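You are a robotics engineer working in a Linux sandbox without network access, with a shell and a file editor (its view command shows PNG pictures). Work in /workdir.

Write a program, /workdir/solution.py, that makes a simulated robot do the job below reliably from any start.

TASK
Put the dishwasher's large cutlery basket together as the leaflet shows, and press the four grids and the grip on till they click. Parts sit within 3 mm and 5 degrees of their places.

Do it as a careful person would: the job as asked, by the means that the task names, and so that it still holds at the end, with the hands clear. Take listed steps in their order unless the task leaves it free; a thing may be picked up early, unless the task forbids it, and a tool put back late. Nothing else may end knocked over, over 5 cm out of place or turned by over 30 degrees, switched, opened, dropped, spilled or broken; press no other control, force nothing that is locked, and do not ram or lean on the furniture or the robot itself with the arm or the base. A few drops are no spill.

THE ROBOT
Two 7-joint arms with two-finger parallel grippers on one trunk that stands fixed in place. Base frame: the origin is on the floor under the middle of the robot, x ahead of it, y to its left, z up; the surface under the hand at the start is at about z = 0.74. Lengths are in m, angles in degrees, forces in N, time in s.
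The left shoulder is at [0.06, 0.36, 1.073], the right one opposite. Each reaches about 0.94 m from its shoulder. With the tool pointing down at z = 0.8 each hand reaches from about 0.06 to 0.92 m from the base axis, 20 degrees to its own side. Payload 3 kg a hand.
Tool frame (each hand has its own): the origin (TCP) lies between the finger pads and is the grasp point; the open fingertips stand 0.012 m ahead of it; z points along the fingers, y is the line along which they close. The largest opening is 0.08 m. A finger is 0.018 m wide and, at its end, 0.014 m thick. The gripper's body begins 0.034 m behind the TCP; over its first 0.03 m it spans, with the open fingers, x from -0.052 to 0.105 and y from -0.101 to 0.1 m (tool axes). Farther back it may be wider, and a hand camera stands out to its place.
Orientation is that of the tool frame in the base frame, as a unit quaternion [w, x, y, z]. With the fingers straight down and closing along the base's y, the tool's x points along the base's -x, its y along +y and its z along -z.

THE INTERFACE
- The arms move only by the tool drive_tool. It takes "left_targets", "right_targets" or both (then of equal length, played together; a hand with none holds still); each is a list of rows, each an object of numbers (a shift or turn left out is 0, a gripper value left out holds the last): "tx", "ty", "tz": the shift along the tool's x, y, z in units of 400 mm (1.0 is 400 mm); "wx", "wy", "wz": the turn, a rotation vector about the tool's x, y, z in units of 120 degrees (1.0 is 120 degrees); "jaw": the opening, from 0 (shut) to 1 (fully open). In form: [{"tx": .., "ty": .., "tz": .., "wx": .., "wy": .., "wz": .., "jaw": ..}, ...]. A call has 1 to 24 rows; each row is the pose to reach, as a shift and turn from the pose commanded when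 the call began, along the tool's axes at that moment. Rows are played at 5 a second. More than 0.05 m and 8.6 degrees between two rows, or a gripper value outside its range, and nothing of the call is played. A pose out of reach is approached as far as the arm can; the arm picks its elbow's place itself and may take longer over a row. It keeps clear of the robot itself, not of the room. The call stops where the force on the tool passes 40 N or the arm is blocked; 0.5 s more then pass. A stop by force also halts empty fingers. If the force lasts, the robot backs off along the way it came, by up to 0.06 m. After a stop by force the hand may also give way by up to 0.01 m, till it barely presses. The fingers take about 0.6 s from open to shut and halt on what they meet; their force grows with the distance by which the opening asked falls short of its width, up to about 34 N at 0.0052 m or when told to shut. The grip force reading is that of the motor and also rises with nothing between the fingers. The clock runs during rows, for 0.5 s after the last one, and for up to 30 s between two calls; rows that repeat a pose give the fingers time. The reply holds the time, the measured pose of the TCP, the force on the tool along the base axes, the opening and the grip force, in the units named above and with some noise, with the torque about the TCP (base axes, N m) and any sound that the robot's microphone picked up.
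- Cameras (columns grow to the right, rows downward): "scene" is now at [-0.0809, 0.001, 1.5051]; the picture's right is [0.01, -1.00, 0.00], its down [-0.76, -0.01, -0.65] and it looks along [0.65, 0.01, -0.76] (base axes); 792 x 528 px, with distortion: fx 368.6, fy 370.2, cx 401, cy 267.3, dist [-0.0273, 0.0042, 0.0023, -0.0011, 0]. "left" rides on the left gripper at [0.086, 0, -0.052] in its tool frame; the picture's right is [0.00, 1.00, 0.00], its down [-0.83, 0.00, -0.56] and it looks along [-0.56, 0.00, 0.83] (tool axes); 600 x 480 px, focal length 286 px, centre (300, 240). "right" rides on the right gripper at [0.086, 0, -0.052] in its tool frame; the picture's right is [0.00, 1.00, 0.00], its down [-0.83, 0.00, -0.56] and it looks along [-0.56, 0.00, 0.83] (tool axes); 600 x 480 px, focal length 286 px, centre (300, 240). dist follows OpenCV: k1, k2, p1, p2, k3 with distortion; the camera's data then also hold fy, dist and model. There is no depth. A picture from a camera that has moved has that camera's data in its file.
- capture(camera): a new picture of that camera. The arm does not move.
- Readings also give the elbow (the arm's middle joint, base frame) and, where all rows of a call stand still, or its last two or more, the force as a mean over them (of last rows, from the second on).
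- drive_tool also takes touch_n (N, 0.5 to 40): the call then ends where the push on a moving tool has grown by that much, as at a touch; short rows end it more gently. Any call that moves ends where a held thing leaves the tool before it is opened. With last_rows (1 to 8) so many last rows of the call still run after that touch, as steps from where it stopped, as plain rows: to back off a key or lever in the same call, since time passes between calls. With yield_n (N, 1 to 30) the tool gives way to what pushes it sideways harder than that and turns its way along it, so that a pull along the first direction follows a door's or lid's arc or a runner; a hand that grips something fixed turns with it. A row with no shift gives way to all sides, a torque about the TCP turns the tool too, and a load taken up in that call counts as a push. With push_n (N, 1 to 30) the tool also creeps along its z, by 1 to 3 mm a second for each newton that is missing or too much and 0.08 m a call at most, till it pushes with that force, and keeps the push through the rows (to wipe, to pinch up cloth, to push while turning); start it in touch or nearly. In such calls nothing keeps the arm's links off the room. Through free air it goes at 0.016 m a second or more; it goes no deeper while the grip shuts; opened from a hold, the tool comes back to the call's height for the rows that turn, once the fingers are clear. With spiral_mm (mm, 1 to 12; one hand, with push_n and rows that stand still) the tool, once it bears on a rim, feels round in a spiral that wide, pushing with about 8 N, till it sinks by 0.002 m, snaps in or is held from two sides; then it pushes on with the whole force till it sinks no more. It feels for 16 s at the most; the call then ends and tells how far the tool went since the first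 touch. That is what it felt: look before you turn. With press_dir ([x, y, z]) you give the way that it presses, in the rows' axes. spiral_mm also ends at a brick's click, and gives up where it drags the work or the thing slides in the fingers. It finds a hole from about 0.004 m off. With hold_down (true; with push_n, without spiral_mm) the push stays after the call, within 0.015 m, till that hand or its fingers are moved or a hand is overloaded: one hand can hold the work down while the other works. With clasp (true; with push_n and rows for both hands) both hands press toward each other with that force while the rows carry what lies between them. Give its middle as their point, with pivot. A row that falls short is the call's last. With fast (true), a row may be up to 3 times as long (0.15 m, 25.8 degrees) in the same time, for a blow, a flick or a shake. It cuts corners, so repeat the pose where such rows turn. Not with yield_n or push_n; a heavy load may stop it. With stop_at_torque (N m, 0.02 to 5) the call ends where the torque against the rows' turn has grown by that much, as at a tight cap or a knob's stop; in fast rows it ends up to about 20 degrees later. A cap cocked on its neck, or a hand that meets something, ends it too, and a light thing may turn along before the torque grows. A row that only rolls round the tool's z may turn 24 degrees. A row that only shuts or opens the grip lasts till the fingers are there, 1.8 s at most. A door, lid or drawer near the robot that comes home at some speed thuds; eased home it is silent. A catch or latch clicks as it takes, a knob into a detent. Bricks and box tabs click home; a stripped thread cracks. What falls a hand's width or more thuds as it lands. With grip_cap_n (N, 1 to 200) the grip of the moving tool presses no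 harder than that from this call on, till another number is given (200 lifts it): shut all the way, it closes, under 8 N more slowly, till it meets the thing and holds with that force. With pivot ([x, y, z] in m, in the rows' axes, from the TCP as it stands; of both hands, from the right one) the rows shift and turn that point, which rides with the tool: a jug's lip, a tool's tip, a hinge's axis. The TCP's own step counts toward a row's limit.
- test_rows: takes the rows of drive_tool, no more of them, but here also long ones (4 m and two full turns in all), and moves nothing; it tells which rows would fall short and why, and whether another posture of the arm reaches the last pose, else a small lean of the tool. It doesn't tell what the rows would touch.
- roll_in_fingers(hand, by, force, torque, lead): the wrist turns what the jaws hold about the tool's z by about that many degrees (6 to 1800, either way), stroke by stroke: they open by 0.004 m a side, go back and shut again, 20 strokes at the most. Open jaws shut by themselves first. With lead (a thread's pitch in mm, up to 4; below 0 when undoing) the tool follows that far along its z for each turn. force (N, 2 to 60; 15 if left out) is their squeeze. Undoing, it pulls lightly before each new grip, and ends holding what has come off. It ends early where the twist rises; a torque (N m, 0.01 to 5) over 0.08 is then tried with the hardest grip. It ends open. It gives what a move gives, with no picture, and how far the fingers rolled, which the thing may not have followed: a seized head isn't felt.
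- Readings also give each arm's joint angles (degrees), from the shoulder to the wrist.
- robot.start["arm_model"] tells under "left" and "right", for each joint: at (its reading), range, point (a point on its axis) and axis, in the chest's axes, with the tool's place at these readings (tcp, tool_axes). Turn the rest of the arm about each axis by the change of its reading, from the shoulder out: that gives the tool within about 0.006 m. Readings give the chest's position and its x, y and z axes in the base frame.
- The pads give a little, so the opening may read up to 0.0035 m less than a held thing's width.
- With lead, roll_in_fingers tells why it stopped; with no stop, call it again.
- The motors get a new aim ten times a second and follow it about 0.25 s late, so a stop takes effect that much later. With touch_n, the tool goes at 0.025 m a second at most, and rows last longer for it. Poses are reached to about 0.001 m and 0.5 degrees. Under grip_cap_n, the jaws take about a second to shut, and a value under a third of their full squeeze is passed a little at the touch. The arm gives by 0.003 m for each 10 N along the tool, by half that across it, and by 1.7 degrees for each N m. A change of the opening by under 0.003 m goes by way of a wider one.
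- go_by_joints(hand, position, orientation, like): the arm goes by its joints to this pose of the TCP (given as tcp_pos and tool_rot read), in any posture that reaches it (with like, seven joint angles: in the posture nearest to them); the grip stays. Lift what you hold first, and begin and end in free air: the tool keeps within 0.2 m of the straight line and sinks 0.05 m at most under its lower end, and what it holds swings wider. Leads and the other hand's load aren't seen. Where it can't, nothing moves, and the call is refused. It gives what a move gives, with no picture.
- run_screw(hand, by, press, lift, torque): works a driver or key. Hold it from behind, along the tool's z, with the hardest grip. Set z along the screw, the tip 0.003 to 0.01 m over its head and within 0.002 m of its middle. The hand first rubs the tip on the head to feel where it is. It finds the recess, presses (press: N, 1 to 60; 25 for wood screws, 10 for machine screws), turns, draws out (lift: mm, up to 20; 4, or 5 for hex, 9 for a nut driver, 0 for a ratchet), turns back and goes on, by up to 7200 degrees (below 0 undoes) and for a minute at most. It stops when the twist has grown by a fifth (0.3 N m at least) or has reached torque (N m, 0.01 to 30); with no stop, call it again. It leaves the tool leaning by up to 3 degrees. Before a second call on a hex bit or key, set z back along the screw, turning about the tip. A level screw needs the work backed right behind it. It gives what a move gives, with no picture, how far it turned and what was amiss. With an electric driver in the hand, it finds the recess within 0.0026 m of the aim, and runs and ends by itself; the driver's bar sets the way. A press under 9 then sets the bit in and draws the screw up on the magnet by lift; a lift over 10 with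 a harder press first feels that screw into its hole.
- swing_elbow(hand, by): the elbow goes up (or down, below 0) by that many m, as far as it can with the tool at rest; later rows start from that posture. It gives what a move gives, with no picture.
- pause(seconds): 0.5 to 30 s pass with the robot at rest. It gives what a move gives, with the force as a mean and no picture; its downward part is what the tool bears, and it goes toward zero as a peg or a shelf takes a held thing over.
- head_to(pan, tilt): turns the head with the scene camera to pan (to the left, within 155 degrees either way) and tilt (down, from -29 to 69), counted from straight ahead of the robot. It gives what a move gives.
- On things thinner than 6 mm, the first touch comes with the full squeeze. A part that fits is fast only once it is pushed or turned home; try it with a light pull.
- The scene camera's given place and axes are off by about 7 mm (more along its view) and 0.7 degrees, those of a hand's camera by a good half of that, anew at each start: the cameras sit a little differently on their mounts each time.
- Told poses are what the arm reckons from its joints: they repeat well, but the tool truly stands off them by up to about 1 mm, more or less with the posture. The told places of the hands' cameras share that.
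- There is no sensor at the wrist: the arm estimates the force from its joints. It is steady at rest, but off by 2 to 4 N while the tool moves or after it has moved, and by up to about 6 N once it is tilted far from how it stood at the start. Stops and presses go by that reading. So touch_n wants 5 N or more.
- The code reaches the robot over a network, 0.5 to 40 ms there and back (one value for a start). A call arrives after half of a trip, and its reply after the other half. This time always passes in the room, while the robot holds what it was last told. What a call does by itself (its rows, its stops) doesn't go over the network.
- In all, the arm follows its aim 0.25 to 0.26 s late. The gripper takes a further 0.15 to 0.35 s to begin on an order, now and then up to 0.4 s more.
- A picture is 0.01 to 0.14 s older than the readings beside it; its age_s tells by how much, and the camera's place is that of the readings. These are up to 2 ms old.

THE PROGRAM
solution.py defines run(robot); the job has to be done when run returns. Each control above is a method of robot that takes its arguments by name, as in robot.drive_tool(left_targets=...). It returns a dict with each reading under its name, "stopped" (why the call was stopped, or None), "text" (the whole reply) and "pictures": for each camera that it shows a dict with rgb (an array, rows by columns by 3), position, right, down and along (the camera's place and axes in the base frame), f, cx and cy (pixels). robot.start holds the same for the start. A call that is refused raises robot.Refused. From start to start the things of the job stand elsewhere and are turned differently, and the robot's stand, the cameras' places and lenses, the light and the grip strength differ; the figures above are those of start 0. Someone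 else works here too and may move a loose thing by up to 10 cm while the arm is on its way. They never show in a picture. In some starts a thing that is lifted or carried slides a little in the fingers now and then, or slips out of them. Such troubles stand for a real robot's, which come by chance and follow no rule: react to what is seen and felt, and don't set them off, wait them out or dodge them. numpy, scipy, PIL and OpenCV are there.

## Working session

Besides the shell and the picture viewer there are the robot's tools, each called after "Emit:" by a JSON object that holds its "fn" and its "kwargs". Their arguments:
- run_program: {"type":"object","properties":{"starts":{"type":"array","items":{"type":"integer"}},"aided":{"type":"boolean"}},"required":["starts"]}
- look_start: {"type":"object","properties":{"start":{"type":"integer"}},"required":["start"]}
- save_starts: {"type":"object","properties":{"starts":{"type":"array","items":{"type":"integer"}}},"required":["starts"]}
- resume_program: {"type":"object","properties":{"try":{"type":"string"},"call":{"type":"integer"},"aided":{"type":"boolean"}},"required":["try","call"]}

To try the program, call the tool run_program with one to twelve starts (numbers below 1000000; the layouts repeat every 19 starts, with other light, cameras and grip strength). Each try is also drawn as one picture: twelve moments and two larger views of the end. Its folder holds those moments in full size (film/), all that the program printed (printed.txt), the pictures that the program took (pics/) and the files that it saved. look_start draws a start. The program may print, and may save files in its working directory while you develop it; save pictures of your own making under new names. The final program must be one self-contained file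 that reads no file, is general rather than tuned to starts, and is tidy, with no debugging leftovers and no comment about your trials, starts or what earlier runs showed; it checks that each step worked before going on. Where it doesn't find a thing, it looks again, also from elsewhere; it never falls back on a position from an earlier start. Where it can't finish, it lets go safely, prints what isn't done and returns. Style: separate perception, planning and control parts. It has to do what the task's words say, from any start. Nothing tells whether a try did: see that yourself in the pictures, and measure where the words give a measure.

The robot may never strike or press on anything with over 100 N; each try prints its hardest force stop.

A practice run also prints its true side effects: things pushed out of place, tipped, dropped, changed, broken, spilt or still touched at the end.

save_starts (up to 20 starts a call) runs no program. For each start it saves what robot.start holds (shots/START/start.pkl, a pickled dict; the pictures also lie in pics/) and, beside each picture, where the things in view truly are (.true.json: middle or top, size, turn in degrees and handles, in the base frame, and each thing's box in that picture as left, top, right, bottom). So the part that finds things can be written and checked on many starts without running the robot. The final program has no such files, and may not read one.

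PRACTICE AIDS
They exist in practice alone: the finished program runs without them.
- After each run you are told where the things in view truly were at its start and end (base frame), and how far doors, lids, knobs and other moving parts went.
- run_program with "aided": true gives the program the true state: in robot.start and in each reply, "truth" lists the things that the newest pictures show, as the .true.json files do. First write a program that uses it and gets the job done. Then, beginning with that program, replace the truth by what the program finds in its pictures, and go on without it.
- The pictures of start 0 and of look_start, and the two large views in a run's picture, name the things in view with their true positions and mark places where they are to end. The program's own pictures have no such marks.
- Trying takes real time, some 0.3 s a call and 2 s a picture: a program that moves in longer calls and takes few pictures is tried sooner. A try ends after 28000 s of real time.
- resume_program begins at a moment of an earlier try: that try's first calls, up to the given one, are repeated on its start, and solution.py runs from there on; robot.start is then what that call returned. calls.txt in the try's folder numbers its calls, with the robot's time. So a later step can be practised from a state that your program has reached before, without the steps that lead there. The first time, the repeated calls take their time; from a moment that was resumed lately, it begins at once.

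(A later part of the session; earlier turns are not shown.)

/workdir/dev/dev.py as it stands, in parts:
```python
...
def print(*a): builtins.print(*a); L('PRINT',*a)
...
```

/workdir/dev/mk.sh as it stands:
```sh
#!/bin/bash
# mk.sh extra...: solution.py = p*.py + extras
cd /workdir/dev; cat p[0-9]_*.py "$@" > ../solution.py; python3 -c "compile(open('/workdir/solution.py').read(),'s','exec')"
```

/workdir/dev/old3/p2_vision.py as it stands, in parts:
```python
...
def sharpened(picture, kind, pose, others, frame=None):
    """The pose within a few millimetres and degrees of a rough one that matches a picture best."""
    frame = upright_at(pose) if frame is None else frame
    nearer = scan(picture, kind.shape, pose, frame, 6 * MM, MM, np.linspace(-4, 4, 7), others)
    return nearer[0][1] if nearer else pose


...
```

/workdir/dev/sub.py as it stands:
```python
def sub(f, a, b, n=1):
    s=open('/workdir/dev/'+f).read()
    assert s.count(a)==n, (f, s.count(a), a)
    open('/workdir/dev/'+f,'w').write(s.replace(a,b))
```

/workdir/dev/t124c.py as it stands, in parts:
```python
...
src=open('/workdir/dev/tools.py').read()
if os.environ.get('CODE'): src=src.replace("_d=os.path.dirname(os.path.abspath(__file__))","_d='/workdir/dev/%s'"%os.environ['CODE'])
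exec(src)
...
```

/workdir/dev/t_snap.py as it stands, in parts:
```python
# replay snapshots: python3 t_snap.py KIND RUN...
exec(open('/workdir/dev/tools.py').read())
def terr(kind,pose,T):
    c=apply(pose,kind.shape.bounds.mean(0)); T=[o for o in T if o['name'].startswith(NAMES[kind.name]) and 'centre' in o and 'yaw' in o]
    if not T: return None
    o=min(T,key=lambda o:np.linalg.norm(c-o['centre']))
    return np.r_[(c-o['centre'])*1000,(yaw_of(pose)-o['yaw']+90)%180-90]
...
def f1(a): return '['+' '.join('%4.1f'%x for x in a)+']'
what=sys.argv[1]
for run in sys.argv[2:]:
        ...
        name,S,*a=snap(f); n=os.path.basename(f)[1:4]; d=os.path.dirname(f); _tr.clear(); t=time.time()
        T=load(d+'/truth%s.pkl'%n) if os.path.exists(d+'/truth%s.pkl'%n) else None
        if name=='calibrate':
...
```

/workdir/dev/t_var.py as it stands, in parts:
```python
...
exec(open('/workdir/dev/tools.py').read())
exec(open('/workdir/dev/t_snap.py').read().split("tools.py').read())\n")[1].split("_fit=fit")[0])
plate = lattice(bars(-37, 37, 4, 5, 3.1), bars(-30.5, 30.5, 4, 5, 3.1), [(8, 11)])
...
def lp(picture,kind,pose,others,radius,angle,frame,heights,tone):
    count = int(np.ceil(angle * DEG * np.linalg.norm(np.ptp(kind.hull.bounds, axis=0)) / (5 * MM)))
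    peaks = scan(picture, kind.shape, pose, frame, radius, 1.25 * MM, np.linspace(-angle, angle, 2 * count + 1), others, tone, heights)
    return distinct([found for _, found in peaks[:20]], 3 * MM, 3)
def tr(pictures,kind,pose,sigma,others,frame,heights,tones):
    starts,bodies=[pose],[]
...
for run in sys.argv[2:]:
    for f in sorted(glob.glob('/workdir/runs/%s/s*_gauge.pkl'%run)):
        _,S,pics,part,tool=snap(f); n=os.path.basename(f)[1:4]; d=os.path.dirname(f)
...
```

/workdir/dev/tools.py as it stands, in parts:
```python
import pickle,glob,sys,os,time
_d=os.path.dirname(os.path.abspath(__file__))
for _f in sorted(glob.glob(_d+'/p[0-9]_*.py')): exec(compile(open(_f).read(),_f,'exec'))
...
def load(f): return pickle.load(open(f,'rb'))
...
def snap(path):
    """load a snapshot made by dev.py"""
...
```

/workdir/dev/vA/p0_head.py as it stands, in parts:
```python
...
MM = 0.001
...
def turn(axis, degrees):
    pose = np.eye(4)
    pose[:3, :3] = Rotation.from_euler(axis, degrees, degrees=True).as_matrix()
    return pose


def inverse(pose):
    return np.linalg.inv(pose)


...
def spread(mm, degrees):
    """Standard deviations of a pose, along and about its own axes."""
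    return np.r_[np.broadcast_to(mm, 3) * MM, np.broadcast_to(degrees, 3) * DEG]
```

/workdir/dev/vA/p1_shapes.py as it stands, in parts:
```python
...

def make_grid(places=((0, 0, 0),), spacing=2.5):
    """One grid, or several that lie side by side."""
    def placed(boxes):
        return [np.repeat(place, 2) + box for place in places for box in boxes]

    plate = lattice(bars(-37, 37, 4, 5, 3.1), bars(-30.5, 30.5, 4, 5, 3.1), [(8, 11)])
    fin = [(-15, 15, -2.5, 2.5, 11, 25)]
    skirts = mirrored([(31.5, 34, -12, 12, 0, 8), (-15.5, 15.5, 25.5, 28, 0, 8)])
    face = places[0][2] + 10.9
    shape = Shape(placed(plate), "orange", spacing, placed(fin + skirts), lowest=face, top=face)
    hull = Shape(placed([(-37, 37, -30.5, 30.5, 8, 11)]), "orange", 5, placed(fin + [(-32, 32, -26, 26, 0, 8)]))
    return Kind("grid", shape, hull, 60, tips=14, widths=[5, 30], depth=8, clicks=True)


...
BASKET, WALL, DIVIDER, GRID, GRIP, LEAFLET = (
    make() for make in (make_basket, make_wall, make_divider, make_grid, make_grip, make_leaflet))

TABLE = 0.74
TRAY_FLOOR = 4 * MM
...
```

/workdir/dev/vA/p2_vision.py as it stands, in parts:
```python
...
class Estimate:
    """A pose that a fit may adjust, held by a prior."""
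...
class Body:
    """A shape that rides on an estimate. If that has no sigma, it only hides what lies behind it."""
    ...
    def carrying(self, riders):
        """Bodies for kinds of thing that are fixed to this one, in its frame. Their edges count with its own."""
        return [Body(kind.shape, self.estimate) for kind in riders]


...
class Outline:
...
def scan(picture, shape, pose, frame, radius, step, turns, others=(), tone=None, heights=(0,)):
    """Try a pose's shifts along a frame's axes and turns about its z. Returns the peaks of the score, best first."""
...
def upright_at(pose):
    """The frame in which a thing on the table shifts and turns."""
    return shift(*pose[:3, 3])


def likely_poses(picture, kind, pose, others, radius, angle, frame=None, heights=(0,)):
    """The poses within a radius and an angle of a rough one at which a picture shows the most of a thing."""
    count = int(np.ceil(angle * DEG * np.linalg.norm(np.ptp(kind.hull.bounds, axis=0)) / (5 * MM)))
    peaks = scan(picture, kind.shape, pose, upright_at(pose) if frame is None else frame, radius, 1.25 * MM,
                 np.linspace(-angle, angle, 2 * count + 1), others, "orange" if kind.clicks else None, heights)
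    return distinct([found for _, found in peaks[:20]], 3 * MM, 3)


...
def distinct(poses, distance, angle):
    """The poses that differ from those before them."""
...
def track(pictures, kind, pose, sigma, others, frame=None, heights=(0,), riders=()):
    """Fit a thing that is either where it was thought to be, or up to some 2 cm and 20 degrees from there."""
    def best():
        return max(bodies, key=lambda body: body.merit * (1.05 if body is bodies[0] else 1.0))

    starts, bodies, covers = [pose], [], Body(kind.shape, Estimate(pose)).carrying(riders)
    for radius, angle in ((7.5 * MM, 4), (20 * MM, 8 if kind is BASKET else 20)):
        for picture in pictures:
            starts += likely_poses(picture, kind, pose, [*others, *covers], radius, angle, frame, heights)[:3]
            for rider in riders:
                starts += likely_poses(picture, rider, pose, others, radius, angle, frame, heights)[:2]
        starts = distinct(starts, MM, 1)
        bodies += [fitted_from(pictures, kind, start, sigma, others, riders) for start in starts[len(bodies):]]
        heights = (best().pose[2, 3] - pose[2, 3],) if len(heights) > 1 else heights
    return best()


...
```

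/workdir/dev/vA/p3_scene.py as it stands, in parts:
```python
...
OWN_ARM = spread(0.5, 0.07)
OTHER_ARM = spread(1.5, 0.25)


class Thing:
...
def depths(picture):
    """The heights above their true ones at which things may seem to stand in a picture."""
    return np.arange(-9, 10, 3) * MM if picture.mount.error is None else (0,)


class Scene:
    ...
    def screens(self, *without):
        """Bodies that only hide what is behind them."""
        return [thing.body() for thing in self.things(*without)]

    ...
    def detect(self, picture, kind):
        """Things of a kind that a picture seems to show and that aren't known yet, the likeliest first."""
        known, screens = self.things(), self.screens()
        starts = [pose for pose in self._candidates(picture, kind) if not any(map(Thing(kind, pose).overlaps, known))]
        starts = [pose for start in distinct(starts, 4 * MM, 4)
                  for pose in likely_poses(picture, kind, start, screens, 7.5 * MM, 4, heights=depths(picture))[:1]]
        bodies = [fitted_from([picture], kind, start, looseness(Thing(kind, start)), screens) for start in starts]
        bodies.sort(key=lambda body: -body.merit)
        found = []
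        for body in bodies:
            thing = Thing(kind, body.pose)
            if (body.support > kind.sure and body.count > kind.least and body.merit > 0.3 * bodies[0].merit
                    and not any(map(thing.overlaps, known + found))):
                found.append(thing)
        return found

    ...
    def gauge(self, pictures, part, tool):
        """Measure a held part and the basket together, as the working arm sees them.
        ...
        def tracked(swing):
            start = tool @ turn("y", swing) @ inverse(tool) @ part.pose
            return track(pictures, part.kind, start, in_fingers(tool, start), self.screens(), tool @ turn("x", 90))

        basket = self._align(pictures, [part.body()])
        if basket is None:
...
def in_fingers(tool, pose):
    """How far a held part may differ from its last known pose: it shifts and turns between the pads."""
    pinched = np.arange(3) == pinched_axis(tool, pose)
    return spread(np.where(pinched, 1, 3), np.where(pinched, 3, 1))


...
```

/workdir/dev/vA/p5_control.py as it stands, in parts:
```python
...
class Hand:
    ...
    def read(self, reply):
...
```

```bash
cd /workdir/dev; cat > /tmp/ed.py <<'EOF'
exec(open('/workdir/dev/sub.py').read())
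sub('p1_shapes.py','''def make_grid(places=((0, 0, 0),), spacing=2.5):
    """One grid, or several that lie side by side."""
''','''def make_grid(places=((0, 0, 0),), spacing=2.5, underside=False):
    """One grid, or several that lie side by side. The edges of its plate's top count, or those underneath as well."""
''')
sub('p1_shapes.py','lowest=face, top=face)','lowest=face - 3 * underside, top=face)')
sub('p1_shapes.py','''    make() for make in (make_basket, make_wall, make_divider, make_grid, make_grip, make_leaflet))
''','''    make() for make in (make_basket, make_wall, make_divider, make_grid, make_grip, make_leaflet))
HELD_GRID = make_grid(underside=True)       # in the hand's shadow only its outline may show
''')
sub('p2_vision.py','''def likely_poses(picture, kind, pose, others, radius, angle, frame=None, heights=(0,)):''','''def likely_poses(picture, kind, pose, others, radius, angle, frame, heights):''')
sub('p2_vision.py','''    peaks = scan(picture, kind.shape, pose, upright_at(pose) if frame is None else frame, radius, 1.25 * MM,
                 np.linspace(-angle, angle, 2 * count + 1), others, "orange" if kind.clicks else None, heights)
''','''    peaks = scan(picture, kind.shape, pose, frame, radius, 1.25 * MM, np.linspace(-angle, angle, 2 * count + 1),
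                 others, "orange" if kind.clicks else None, heights)
''')
sub('p2_vision.py','''    starts, bodies, covers = [pose], [], Body(kind.shape, Estimate(pose)).carrying(riders)
''','''    frame = upright_at(pose) if frame is None else frame
    starts, bodies, covers = [pose], [], Body(kind.shape, Estimate(pose)).carrying(riders)
''')
sub('p2_vision.py','''        heights = (best().pose[2, 3] - pose[2, 3],) if len(heights) > 1 else heights
''','''        heights = ((best().pose - pose)[:3, 3] @ frame[:3, 2],) if len(heights) > 1 else heights
''')
sub('p3_scene.py','''        starts = [pose for start in distinct(starts, 4 * MM, 4)
                  for pose in likely_poses(picture, kind, start, screens, 7.5 * MM, 4, heights=depths(picture))[:1]]
''','''        starts = [pose for start in distinct(starts, 4 * MM, 4) for pose in
                  likely_poses(picture, kind, start, screens, 7.5 * MM, 4, upright_at(start), depths(picture))[:1]]
''')
sub('p3_scene.py','''            return track(pictures, part.kind, start, in_fingers(tool, start), self.screens(), tool @ turn("x", 90))

''','''            return track(pictures, HELD_GRID if part.kind is GRID else part.kind, start, in_fingers(tool, start),
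                         self.screens(), tool @ turn("x", 90), OFF_MIDDLE)

''')
sub('p3_scene.py','''OTHER_ARM = spread(1.5, 0.25)
''','''OTHER_ARM = spread(1.5, 0.25)
OFF_MIDDLE = np.array([-1.25, 0, 1.25]) * MM    # where a held part may seem to lie between the pads
''')
EOF
python3 /tmp/ed.py; cat > t_g.py <<'EOF'
# all logged gauges with the code in $CODE: python3 t_g.py OUT RUNGLOB...
import os,sys
src=open('/workdir/dev/tools.py').read()
if os.environ.get('CODE'): src=src.replace("_d=os.path.dirname(os.path.abspath(__file__))","_d='/workdir/dev/%s'"%os.environ['CODE'])
exec(src)
exec(open('/workdir/dev/t_snap.py').read().split("tools.py').read())\n")[1].split("what=sys.argv")[0])
res={}; kinds=os.environ.get('KINDS','handle wall,divider,grid,grip').split(',')
for run in sys.argv[2:]:
    for f in sorted(glob.glob('/workdir/runs/%s/s*_gauge.pkl'%run)):
        _,S,pics,part,tool=snap(f); n=os.path.basename(f)[1:4]; d=os.path.dirname(f)
        if part.kind.name not in kinds or not os.path.exists(d+'/truth%s.pkl'%n): continue
        T=load(d+'/truth%s.pkl'%n); t=time.time(); r=S.gauge(pics,part,tool); e=None
        if r is not None:
            eb=terr(BASKET,r,T); e=terr(part.kind,part.pose,T)
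            e=None if e is None or eb is None else e-eb
            if e is not None: e[:3]=part.pose[:3,:3].T@e[:3]
        res[os.path.basename(d),n]=(part.kind.name,None if r is None else inverse(r)@part.pose,e,_last[1].support if r is not None else 0,time.time()-t)
    pickle.dump(res,open(sys.argv[1],'wb'))
EOF
cat > t_gsum.py <<'EOF'
import pickle,sys,numpy as np
from scipy.spatial.transform import Rotation
def L(fs):
    R={}
    for f in fs.split(','): R.update(pickle.load(open(f,'rb')))
    return R
Rs=[L(a) for a in sys.argv[1:]]
for R in Rs:
    print('failed',[k for k,v in R.items() if v[1] is None])
    for kind in ('handle wall','divider','grid','grip'):
        V=[v for v in R.values() if v[0]==kind and v[2] is not None]
        if not V: continue
        E=np.array([v[2] for v in V]); s=np.array([v[3] for v in V])
        print(' ',kind,len(V),'rms',np.sqrt((E**2).mean(0)).round(2),'max',abs(E).max(0).round(1),'support',np.sort(s)[:4].round(2),'%.2f'%s.mean(),'t %.1f'%np.mean([v[4] for v in V]))
if len(Rs)==2:
    for k in Rs[0]:
        a,b=Rs[0][k],Rs[1].get(k)
        if b and a[1] is not None and b[1] is not None:
            D=np.linalg.inv(a[1])@b[1]; r=np.degrees(Rotation.from_matrix(D[:3,:3]).as_rotvec())
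            if abs(D[:3,3]).max()>.0007 or abs(r).max()>.7: print(k,a[0],(D[:3,3]*1000).round(1),r.round(1),a[2].round(1),b[2].round(1),'%.2f %.2f'%(a[3],b[3]))
EOF
export OMP_NUM_THREADS=1 OPENBLAS_NUM_THREADS=1
KINDS='handle wall,divider' CODE=old9 nohup python3 t_g.py /tmp/g_old.pkl '038_*' '030_*' '023_*' '028_*' > /tmp/g1.txt 2>&1 &
KINDS='handle wall,divider' nohup python3 t_g.py /tmp/g_new.pkl '038_*' '030_*' '023_*' '028_*' > /tmp/g2.txt 2>&1 &
sleep 570; cat /tmp/g1.txt /tmp/g2.txt; pgrep -f t_g.py; python3 t_gsum.py /tmp/g_old.pkl /tmp/g_new.pkl
```

```text
12237
12238
failed []
  handle wall 12 rms [0.37 0.53 0.43 0.3 ] max [0.7 1.  0.8 0.9] support [0.75 0.76 0.77 0.81] 0.84 t 9.1
  divider 24 rms [0.79 0.49 0.84 0.43] max [2.2 1.7 2.3 1.1] support [0.72 0.74 0.75 0.75] 0.84 t 7.8
failed []
  handle wall 12 rms [0.37 0.53 0.43 0.3 ] max [0.7 1.  0.8 0.9] support [0.75 0.76 0.77 0.81] 0.84 t 9.4
  divider 24 rms [0.8  0.41 0.83 0.44] max [2.1 0.7 2.2 1.1] support [0.73 0.75 0.75 0.75] 0.84 t 7.9
('030_start80', '117') divider [-0.4 -0.9 -0.3] [ 0.1 -0.  -0.6] [0.4 1.7 0.9 0.1] [-0.   0.7  0.6 -0.4] 0.86 0.93
('030_start80', '167') divider [-0.   0.2 -0.1] [ 1.1 -0.5  0.1] [-0.6 -0.1  0.1  0.3] [-1.  -0.7  0.   0.4] 0.92 0.83
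```

```bash
cd /workdir/runs; ls 032_start126 | head; ls -d 03[3-7]*; cat 032_start126/printed.txt; awk 'NR>=318' 032_start126/calls.txt | cut -c1-110; tail -n 12 03[3-7]*/printed.txt | cut -c1-250
```

```text
calls.txt
film
film.png
pics
printed.txt
solution.py
033_start126
034_start126
035_start126
036_start126
037_start126
Trying again: a grid isn't where it was.
Trying again: a grid isn't where it was.
The basket is put together.
318 743.6 s drive_tool
319 746.4 s drive_tool
320 747.6 s drive_tool
321 748.7 s drive_tool
322 748.8 s test_rows
323 753.4 s drive_tool
324 755.7 s go_by_joints
325 755.8 s test_rows
326 758.9 s drive_tool
327 759.0 s capture
328 759.4 s test_rows
329 761.8 s drive_tool
330 761.8 s capture
331 762.7 s test_rows
332 763.6 s drive_tool
333 766.0 s drive_tool
334 767.1 s drive_tool
335 768.3 s drive_tool
336 768.3 s test_rows
337 772.3 s drive_tool
338 772.4 s test_rows
339 776.9 s drive_tool
340 776.9 s capture
341 777.0 s capture
342 779.3 s test_rows
343 782.0 s drive_tool
344 785.2 s drive_tool
345 786.2 s drive_tool
346 787.3 s drive_tool
347 787.4 s test_rows
348 791.1 s drive_tool
349 791.2 s capture
350 791.8 s test_rows
351 795.0 s drive_tool
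352 795.0 s capture
353 795.2 s test_rows
354 797.6 s drive_tool
355 797.6 s capture
356 798.0 s test_rows
357 799.5 s drive_tool
358 801.9 s drive_tool
359 803.1 s drive_tool
360 804.2 s drive_tool
361 804.3 s test_rows
362 809.2 s drive_tool
363 811.9 s drive_tool
364 813.0 s drive_tool
365 814.1 s drive_tool
366 814.2 s test_rows
367 819.5 s drive_tool
368 819.6 s test_rows
369 822.5 s drive_tool
370 822.6 s capture
371 822.8 s test_rows
372 825.1 s drive_tool
373 825.2 s capture
374 825.6 s test_rows
375 827.1 s drive_tool
376 829.4 s drive_tool
377 830.6 s drive_tool
378 831.7 s drive_tool
379 831.8 s test_rows
380 835.5 s drive_tool
381 835.6 s test_rows
382 840.7 s drive_tool
383 840.7 s capture
384 840.8 s capture
385 849.5 s test_rows
386 851.0 s drive_tool
387 854.0 s drive_tool
388 855.5 s drive_tool
389 856.7 s drive_tool
390 856.7 s test_rows
391 860.3 s drive_tool
392 860.3 s test_rows
393 864.5 s drive_tool
==> 033_start126/printed.txt <==
right_tool_rot: [-0.04, 0.964, 0.191, 0.18]
right_contact_force: [0.0, 0.3, 0.0]
right_mean force: [-0.04, 0.26, 0.29]
right_ft_torque: [-0.1, -0.09, 0.18]
right_finger_gap: 0.0471
right_grasp_force: 0.2
right_joint angles: [25.7, 64.7, 17.5, 57.2, -28.6, 40.7, -153.1]
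right_elbow: [0.3371, -0.199, 1.137]
right joints allow a turn about the tool's z of: [300.0, -60.0]
chest position: [-0.0002, -0.0, 1.0731]
chest axes: [[1.0, 0.0, 0.0], [0.0, 1.0, 0.0], [0.0, 0.0, 1.0]]
head pan, tilt: [6.7, 45.9]

==> 034_start126/printed.txt <==
right_tcp_pos: [0.3801, -0.5196, 1.081]
right_tool_rot: [-0.003, 0.131, 0.991, -0.001]
right_contact_force: [1.1, 0.6, -0.8]
right_ft_torque: [-0.04, 0.18, 0.17]
right_finger_gap: 0.02
right_grasp_force: 0.0
right_joint angles: [29.6, -52.5, -47.1, 147.6, -36.6, 77.4, 20.9]
right_elbow: [-0.0991, -0.52, 1.31]
right joints allow a turn about the tool's z of: [190.0, -250.0]
chest position: [0.0, -0.0, 1.0731]
chest axes: [[1.0, -0.0002, -0.0002], [0.0002, 1.0, -0.0001], [0.0002, 0.0001, 1.0]]
head pan, tilt: [6.7, 45.9]

==> 035_start126/printed.txt <==
right_contact_force: [0.1, -0.1, -0.3]
right_mean force: [0.05, -0.12, -0.37]
right_ft_torque: [-0.06, -0.13, 0.15]
right_finger_gap: 0.0801
right_grasp_force: 0.2
right_joint angles: [25.9, 20.9, 7.6, 100.5, 13.8, 37.2, -36.8]
right_elbow: [0.2251, -0.267, 1.339]
left joints allow a turn about the tool's z of: [180.0, -190.0]
chest position: [-0.0002, -0.0, 1.0731]
chest axes: [[1.0, 0.0, 0.0], [0.0, 1.0, 0.0], [0.0, 0.0, 1.0]]
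head pan, tilt: [6.7, 45.9]
s

==> 036_start126/printed.txt <==
None ['time: 786.0', 'left_tcp_pos: [0.694, 0.2641, 0.8493]', 'left_tool_rot: [0.003, 0.553, 0.833, -0.002]', 'left_contact_force: [-1.3, -0.3, 0.4]', 'left_mean force: [-1.1, -0.53, 0.64]', 'left_ft_torque: [0.18, -0.07, -0.08]', 'left_finger_gap: 0

==> 037_start126/printed.txt <==
None ['time: 812.0', 'left_tcp_pos: [0.6938, 0.2646, 0.9091]', 'left_tool_rot: [0.003, 0.553, 0.833, -0.002]', 'left_contact_force: [-0.1, -0.1, 0.8]', 'left_ft_torque: [0.19, -0.07, -0.14]', 'left_finger_gap: 0.0202', 'left_grasp_force: 0.0', 'left_
```

```bash
cd /workdir/runs; for r in 03[3-7]*; do echo "== $r $(ls $r | tr '\n' ' ')"; tail -n 3 $r/calls.txt; wc -l < $r/solution.py; tail -n 12 $r/solution.py | cut -c1-170; done; tail -n 5 032_start126/calls.txt; python3 ../dev/t_gsum.py /tmp/g_old.pkl /tmp/g_new.pkl
```

```text
== 033_start126 calls.txt film film.png printed.txt solution.py 
259 638.1 s drive_tool
260 641.0 s drive_tool
261 643.0 s drive_tool
2
def run(robot):
    print(robot.start["stopped"]); print(robot.start["text"][:900])
== 034_start126 calls.txt film film.png printed.txt solution.py 
321 748.7 s drive_tool
322 748.8 s test_rows
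323 753.4 s drive_tool
2
def run(robot):
    print(robot.start["stopped"]); print(robot.start["text"][:900])
== 035_start126 calls.txt film film.png printed.txt solution.py 
386 849.4 s drive_tool
387 852.7 s drive_tool
388 853.8 s drive_tool
2
def run(robot):
    print(robot.start["stopped"]); print(robot.start["text"][:900])
== 036_start126 calls.txt film film.png printed.txt solution.py 
343 782.0 s drive_tool
344 784.9 s drive_tool
345 786.0 s drive_tool
3
def run(robot):
    s = robot.start
    print(s["stopped"], [l for l in s["text"].split("\n") if not l.startswith(("right", "chest", "head"))])
== 037_start126 calls.txt film film.png printed.txt solution.py 
363 809.5 s drive_tool
364 810.8 s drive_tool
365 812.0 s drive_tool
3
def run(robot):
    s = robot.start
    print(s["stopped"], [l for l in s["text"].split("\n") if not l.startswith(("right", "chest", "head"))])
389 856.7 s drive_tool
390 856.7 s test_rows
391 860.3 s drive_tool
392 860.3 s test_rows
393 864.5 s drive_tool
failed []
  handle wall 12 rms [0.37 0.53 0.43 0.3 ] max [0.7 1.  0.8 0.9] support [0.75 0.76 0.77 0.81] 0.84 t 9.1
  divider 24 rms [0.79 0.49 0.84 0.43] max [2.2 1.7 2.3 1.1] support [0.72 0.74 0.75 0.75] 0.84 t 7.8
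failed []
  handle wall 12 rms [0.37 0.53 0.43 0.3 ] max [0.7 1.  0.8 0.9] support [0.75 0.76 0.77 0.81] 0.84 t 9.4
  divider 24 rms [0.8  0.41 0.83 0.44] max [2.1 0.7 2.2 1.1] support [0.73 0.75 0.75 0.75] 0.84 t 7.9
('030_start80', '117') divider [-0.4 -0.9 -0.3] [ 0.1 -0.  -0.6] [0.4 1.7 0.9 0.1] [-0.   0.7  0.6 -0.4] 0.86 0.93
('030_start80', '167') divider [-0.   0.2 -0.1] [ 1.1 -0.5  0.1] [-0.6 -0.1  0.1  0.3] [-1.  -0.7  0.   0.4] 0.92 0.83
```

```bash
cd /workdir/dev; for i in $(seq 110); do pgrep -f t_g.py >/dev/null || break; sleep 5; done; pgrep -f t_g.py; cat /tmp/g1.txt /tmp/g2.txt; python3 t_gsum.py /tmp/g_old.pkl /tmp/g_new.pkl
```

```text
failed []
  handle wall 47 rms [0.76 0.78 0.68 0.32] max [1.7 2.5 1.5 0.9] support [0.61 0.64 0.67 0.68] 0.81 t 9.1
  divider 76 rms [0.65 0.53 0.76 0.45] max [2.2 1.7 2.3 1.2] support [0.65 0.66 0.68 0.71] 0.82 t 8.0
failed []
  handle wall 47 rms [0.73 0.62 0.68 0.32] max [1.7 2.1 1.4 0.9] support [0.67 0.7  0.72 0.73] 0.83 t 9.2
  divider 76 rms [0.67 0.5  0.74 0.45] max [2.1 1.4 2.2 1.1] support [0.66 0.66 0.67 0.69] 0.82 t 8.1
('030_start80', '117') divider [-0.4 -0.9 -0.3] [ 0.1 -0.  -0.6] [0.4 1.7 0.9 0.1] [-0.   0.7  0.6 -0.4] 0.86 0.93
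('030_start80', '167') divider [-0.   0.2 -0.1] [ 1.1 -0.5  0.1] [-0.6 -0.1  0.1  0.3] [-1.  -0.7  0.   0.4] 0.92 0.83
('023_start65', '095') divider [-0.8 -1.6 -0.2] [-0.4  0.2 -0.6] [0.5 1.2 1.4 1.2] [-0.2 -0.1  1.1  0.6] 0.76 0.87
('023_start65', '143') divider [0.8 0.  0. ] [-0.  -0.1 -0. ] [-0.9 -0.3 -0.4  0.1] [-0.1 -0.3 -0.4  0.1] 0.76 0.70
('023_start72', '083') divider [-1.5 -0.1 -0.2] [0.1 0.6 0.5] [-0.1  0.   0.8 -0.8] [-1.1 -0.   0.6 -0.4] 0.77 0.79
('023_start73', '159') divider [-0.3  0.6  0.2] [ 0.1  0.  -0.7] [-0.4  1.   0.1 -0.2] [-0.7  1.4  0.3 -0.9] 0.90 0.91
('028_start119', '054') handle wall [ 0.4 -0.9  0.1] [0.2 0.  0. ] [-1.2  2.5 -1.5 -0.1] [-0.9  1.2 -1.4 -0.1] 0.83 0.90
('028_start119', '059') handle wall [ 0.8 -1.2  0.7] [ 0.  -0.  -0.1] [-1.2  1.8 -0.6  0.5] [-0.3  0.6  0.1  0.4] 0.68 0.77
('028_start3', '063') handle wall [ 0.3 -0.8 -0.4] [ 0.  -0.  -0.1] [-0.9  0.  -0.5  0.3] [-0.6 -0.9 -0.9  0.2] 0.92 0.89
('028_start88', '091') handle wall [ 0.9 -1.2  0.5] [-0.2 -0.1 -0.2] [-0.8  1.4 -1.1  0.3] [-0.1  0.5 -0.6  0.1] 0.61 0.70
('028_start91', '076') handle wall [ 0.8  0.8 -0.5] [0.1 0.  0.1] [ 0.2 -0.5 -0.4 -0.2] [ 1.   0.2 -0.9 -0.1] 0.64 0.74
('028_start91', '085') handle wall [-0.4 -0.8 -0.7] [-0.7  0.5 -0.2] [ 1.1 -0.  -0.4 -0.6] [ 1.3  0.  -1.1 -0.8] 0.74 0.77
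```

```bash
cd /workdir/dev; export OMP_NUM_THREADS=1 OPENBLAS_NUM_THREADS=1
KINDS='grid,grip' nohup python3 t_g.py /tmp/g_a.pkl '038_*' '030_*' '023_start[56]*' > /tmp/g1.txt 2>&1 &
KINDS='grid,grip' nohup python3 t_g.py /tmp/g_b.pkl '023_start7*' '016_*' > /tmp/g2.txt 2>&1 &
sleep 3; for i in $(seq 112); do pgrep -f t_g.py >/dev/null || break; sleep 5; done; pgrep -f t_g.py; cat /tmp/g1.txt /tmp/g2.txt; python3 t_gsum.py /tmp/g_a.pkl,/tmp/g_b.pkl
```

```text
12540
12541
failed []
  grid 52 rms [0.62 0.46 1.25 0.44] max [1.8 1.4 1.9 1. ] support [0.44 0.44 0.47 0.47] 0.67 t 10.6
  grip 10 rms [0.46 0.46 0.73 0.34] max [0.7 1.  1.8 0.6] support [0.74 0.78 0.8  0.8 ] 0.83 t 8.9
```

```bash
cd /workdir/dev; for i in $(seq 100); do pgrep -f t_g.py >/dev/null || break; sleep 5; done; pgrep -f t_g.py; cat /tmp/g1.txt /tmp/g2.txt; python3 t_gsum.py /tmp/g_a.pkl,/tmp/g_b.pkl; cmp ../solution.py solution_032.py && echo "solution.py = 032"
```

```text
failed []
  grid 133 rms [0.55 0.51 1.17 0.4 ] max [1.8 1.4 1.9 1. ] support [0.44 0.44 0.47 0.47] 0.71 t 9.7
  grip 30 rms [0.58 0.42 0.77 0.47] max [1.3 1.  1.8 1.1] support [0.68 0.74 0.74 0.75] 0.83 t 8.3
solution.py = 032
```

```bash
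cd /workdir/runs; for r in 016 023 024 026 030 032 038; do for d in ${r}_*; do grep -v "put together\|^calls" $d/printed.txt | sed "s/^/$d: /" | cut -c1-140; done; done | uniq -c
```

```text
      1 016_start41: Trying again: the fingers didn't close on the grid.
      1 016_start41: Trying again: a grid isn't where it was.
      1 016_start43: Trying again: the fingers didn't close on the grid.
      1 016_start43: Trying again: a grid isn't where it was.
      1 016_start44: Trying again: the divider slipped out of the left hand.
      2 016_start45: Trying again: a grid isn't where it was.
      3 016_start46: Trying again: no grid is to be seen.
      1 016_start47: Trying again: the fingers didn't close on the grid.
      1 016_start47: Trying again: a grid isn't where it was.
      7 016_start50: Trying again: a grid isn't where it was.
      1 016_start50: Not fitted: grid, grip (a grid isn't where it was).
      1 023_start59: Trying again: a grid isn't where it was.
      1 023_start61: Trying again: a divider isn't where it was.
      1 023_start72: Trying again: a grid isn't where it was.
      1 023_start75: Trying again: the fingers didn't get hold of the grid.
      1 023_start75: Trying again: a grid isn't where it was.
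      1 023_start75: Trying again: the fingers didn't get hold of the grip.
      1 024_start80: Trying again: a grid isn't where it was.
      2 024_start80: Trying again: the grip can't be lined up with its seat.
      1 026_start118: Trying again: the grid can't be lined up with its seat.
      1 026_start118: Trying again: the grip slipped out of the left hand.
      6 026_start119: Trying again: the handle wall can't be lined up with its seat.
      7 026_start88: Trying again: the handle wall can't be lined up with its seat.
      1 026_start90: Trying again: the right camera's views of the basket don't agree.
      1 026_start91: Trying again: the handle wall can't be lined up with its seat.
      1 026_start94: Trying again: the grid slipped out of the right hand.
      3 026_start94: Trying again: the fingers didn't get hold of the grip.
      1 030_start118: Trying again: a divider isn't where it was.
      1 030_start118: Trying again: the left arm can't get back to rest: it found no way there; nothing moved.
      1 030_start75: Trying again: the fingers didn't get hold of the grip.
      1 030_start94: Trying again: the fingers didn't get hold of the grip.
      1 032_start123: Trying again: a grid isn't where it was.
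      1 032_start124: Trying again: a grid isn't where it was.
      3 032_start124: Trying again: the grid can't be lined up with its seat.
      2 032_start126: Trying again: a grid isn't where it was.
      1 032_start128: Trying again: the fingers didn't get hold of the grid.
      1 032_start128: Trying again: a grid isn't where it was.
      1 032_start129: Trying again: a grip isn't where it was.
      2 038_start124: Trying again: the grid can't be lined up with its seat.
      1 038_start126: Trying again: the right camera's views of the basket don't agree.
```

```bash
cd /workdir/dev; diff old9/p1_shapes.py p1_shapes.py; diff old9/p2_vision.py p2_vision.py; awk 'length>120{print FILENAME": "FNR}' p[0-9]_*.py
```

```text
124c124,128
< def make_grid():
---
> def make_grid(places=((0, 0, 0),), spacing=2.5, underside=False):
>     """One grid, or several that lie side by side. The edges of its plate's top count, or those underneath as well."""
>     def placed(boxes):
>         return [np.repeat(place, 2) + box for place in places for box in boxes]
> 
128,129c132,134
<     shape = Shape(plate, "orange", 2.5, fin + skirts, lowest=10.9, top=10.9)
<     hull = Shape([(-37, 37, -30.5, 30.5, 8, 11)], "orange", 5, fin + [(-32, 32, -26, 26, 0, 8)])
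---
>     face = places[0][2] + 10.9
>     shape = Shape(placed(plate), "orange", spacing, placed(fin + skirts), lowest=face - 3 * underside, top=face)
>     hull = Shape(placed([(-37, 37, -30.5, 30.5, 8, 11)]), "orange", 5, placed(fin + [(-32, 32, -26, 26, 0, 8)]))
146a152
> HELD_GRID = make_grid(underside=True)       # in the hand's shadow only its outline may show
169a176,182
> 
> 
> @functools.lru_cache(maxsize=None)
> def landmarks(steps):
>     """What sits on the basket so exactly after some steps that it can be measured by it: the grids, as one thing."""
>     places = [seat[:3, 3] / MM for kind, seat in STEPS[:steps] if kind is GRID]
>     return [make_grid(places, 4)] if places else []
36a37,40
>     def carrying(self, riders):
>         """Bodies for kinds of thing that are fixed to this one, in its frame. Their edges count with its own."""
>         return [Body(kind.shape, self.estimate) for kind in riders]
> 
279c283
<         good = [outline.good[outline.room > 0] for outline in outlines if outline.body is body]
---
>         good = [outline.good[outline.room > 0] for outline in outlines if outline.body.estimate is body.estimate]
330c334
< def likely_poses(picture, kind, pose, others, radius, angle, frame=None, heights=(0,)):
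---
> def likely_poses(picture, kind, pose, others, radius, angle, frame, heights):
333,334c337,338
<     peaks = scan(picture, kind.shape, pose, upright_at(pose) if frame is None else frame, radius, 1.25 * MM,
<                  np.linspace(-angle, angle, 2 * count + 1), others, "orange" if kind.clicks else None, heights)
---
>     peaks = scan(picture, kind.shape, pose, frame, radius, 1.25 * MM, np.linspace(-angle, angle, 2 * count + 1),
>                  others, "orange" if kind.clicks else None, heights)
338c342
< def fitted_from(pictures, kind, pose, sigma, others):
---
> def fitted_from(pictures, kind, pose, sigma, others, riders=()):
340c344
<     fit(pictures, [body, *others], (6, 4, 3, 2, 1.5) if kind.clicks else (2, 2, 2, 1.5, 1.5))
---
>     fit(pictures, [body, *body.carrying(riders), *others], (6, 4, 3, 2, 1.5) if kind.clicks else (2, 2, 2, 1.5, 1.5))
353c357
< def track(pictures, kind, pose, sigma, others, frame=None, heights=(0,)):
---
> def track(pictures, kind, pose, sigma, others, frame=None, heights=(0,), riders=()):
358c362,363
<     starts, bodies = [pose], []
---
>     frame = upright_at(pose) if frame is None else frame
>     starts, bodies, covers = [pose], [], Body(kind.shape, Estimate(pose)).carrying(riders)
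361c366,368
<             starts += likely_poses(picture, kind, pose, others, radius, angle, frame, heights)[:3]
---
>             starts += likely_poses(picture, kind, pose, [*others, *covers], radius, angle, frame, heights)[:3]
>             for rider in riders:
>                 starts += likely_poses(picture, rider, pose, others, radius, angle, frame, heights)[:2]
363,364c370,371
<         bodies += [fitted_from(pictures, kind, start, sigma, others) for start in starts[len(bodies):]]
<         heights = (best().pose[2, 3] - pose[2, 3],) if len(heights) > 1 else heights
---
>         bodies += [fitted_from(pictures, kind, start, sigma, others, riders) for start in starts[len(bodies):]]
>         heights = ((best().pose - pose)[:3, 3] @ frame[:3, 2],) if len(heights) > 1 else heights
```

```bash
cd /workdir/dev; ./mk.sh; cp ../solution.py solution_039.py; grep -c "harness\|pickle\|open(" ../solution.py; awk 'length>120' ../solution.py | wc -l; python3 -m pyflakes ../solution.py 2>&1 | head; wc -l ../solution.py
```

```text
0
0
python3.13: No module named pyflakes
1850 ../solution.py
```

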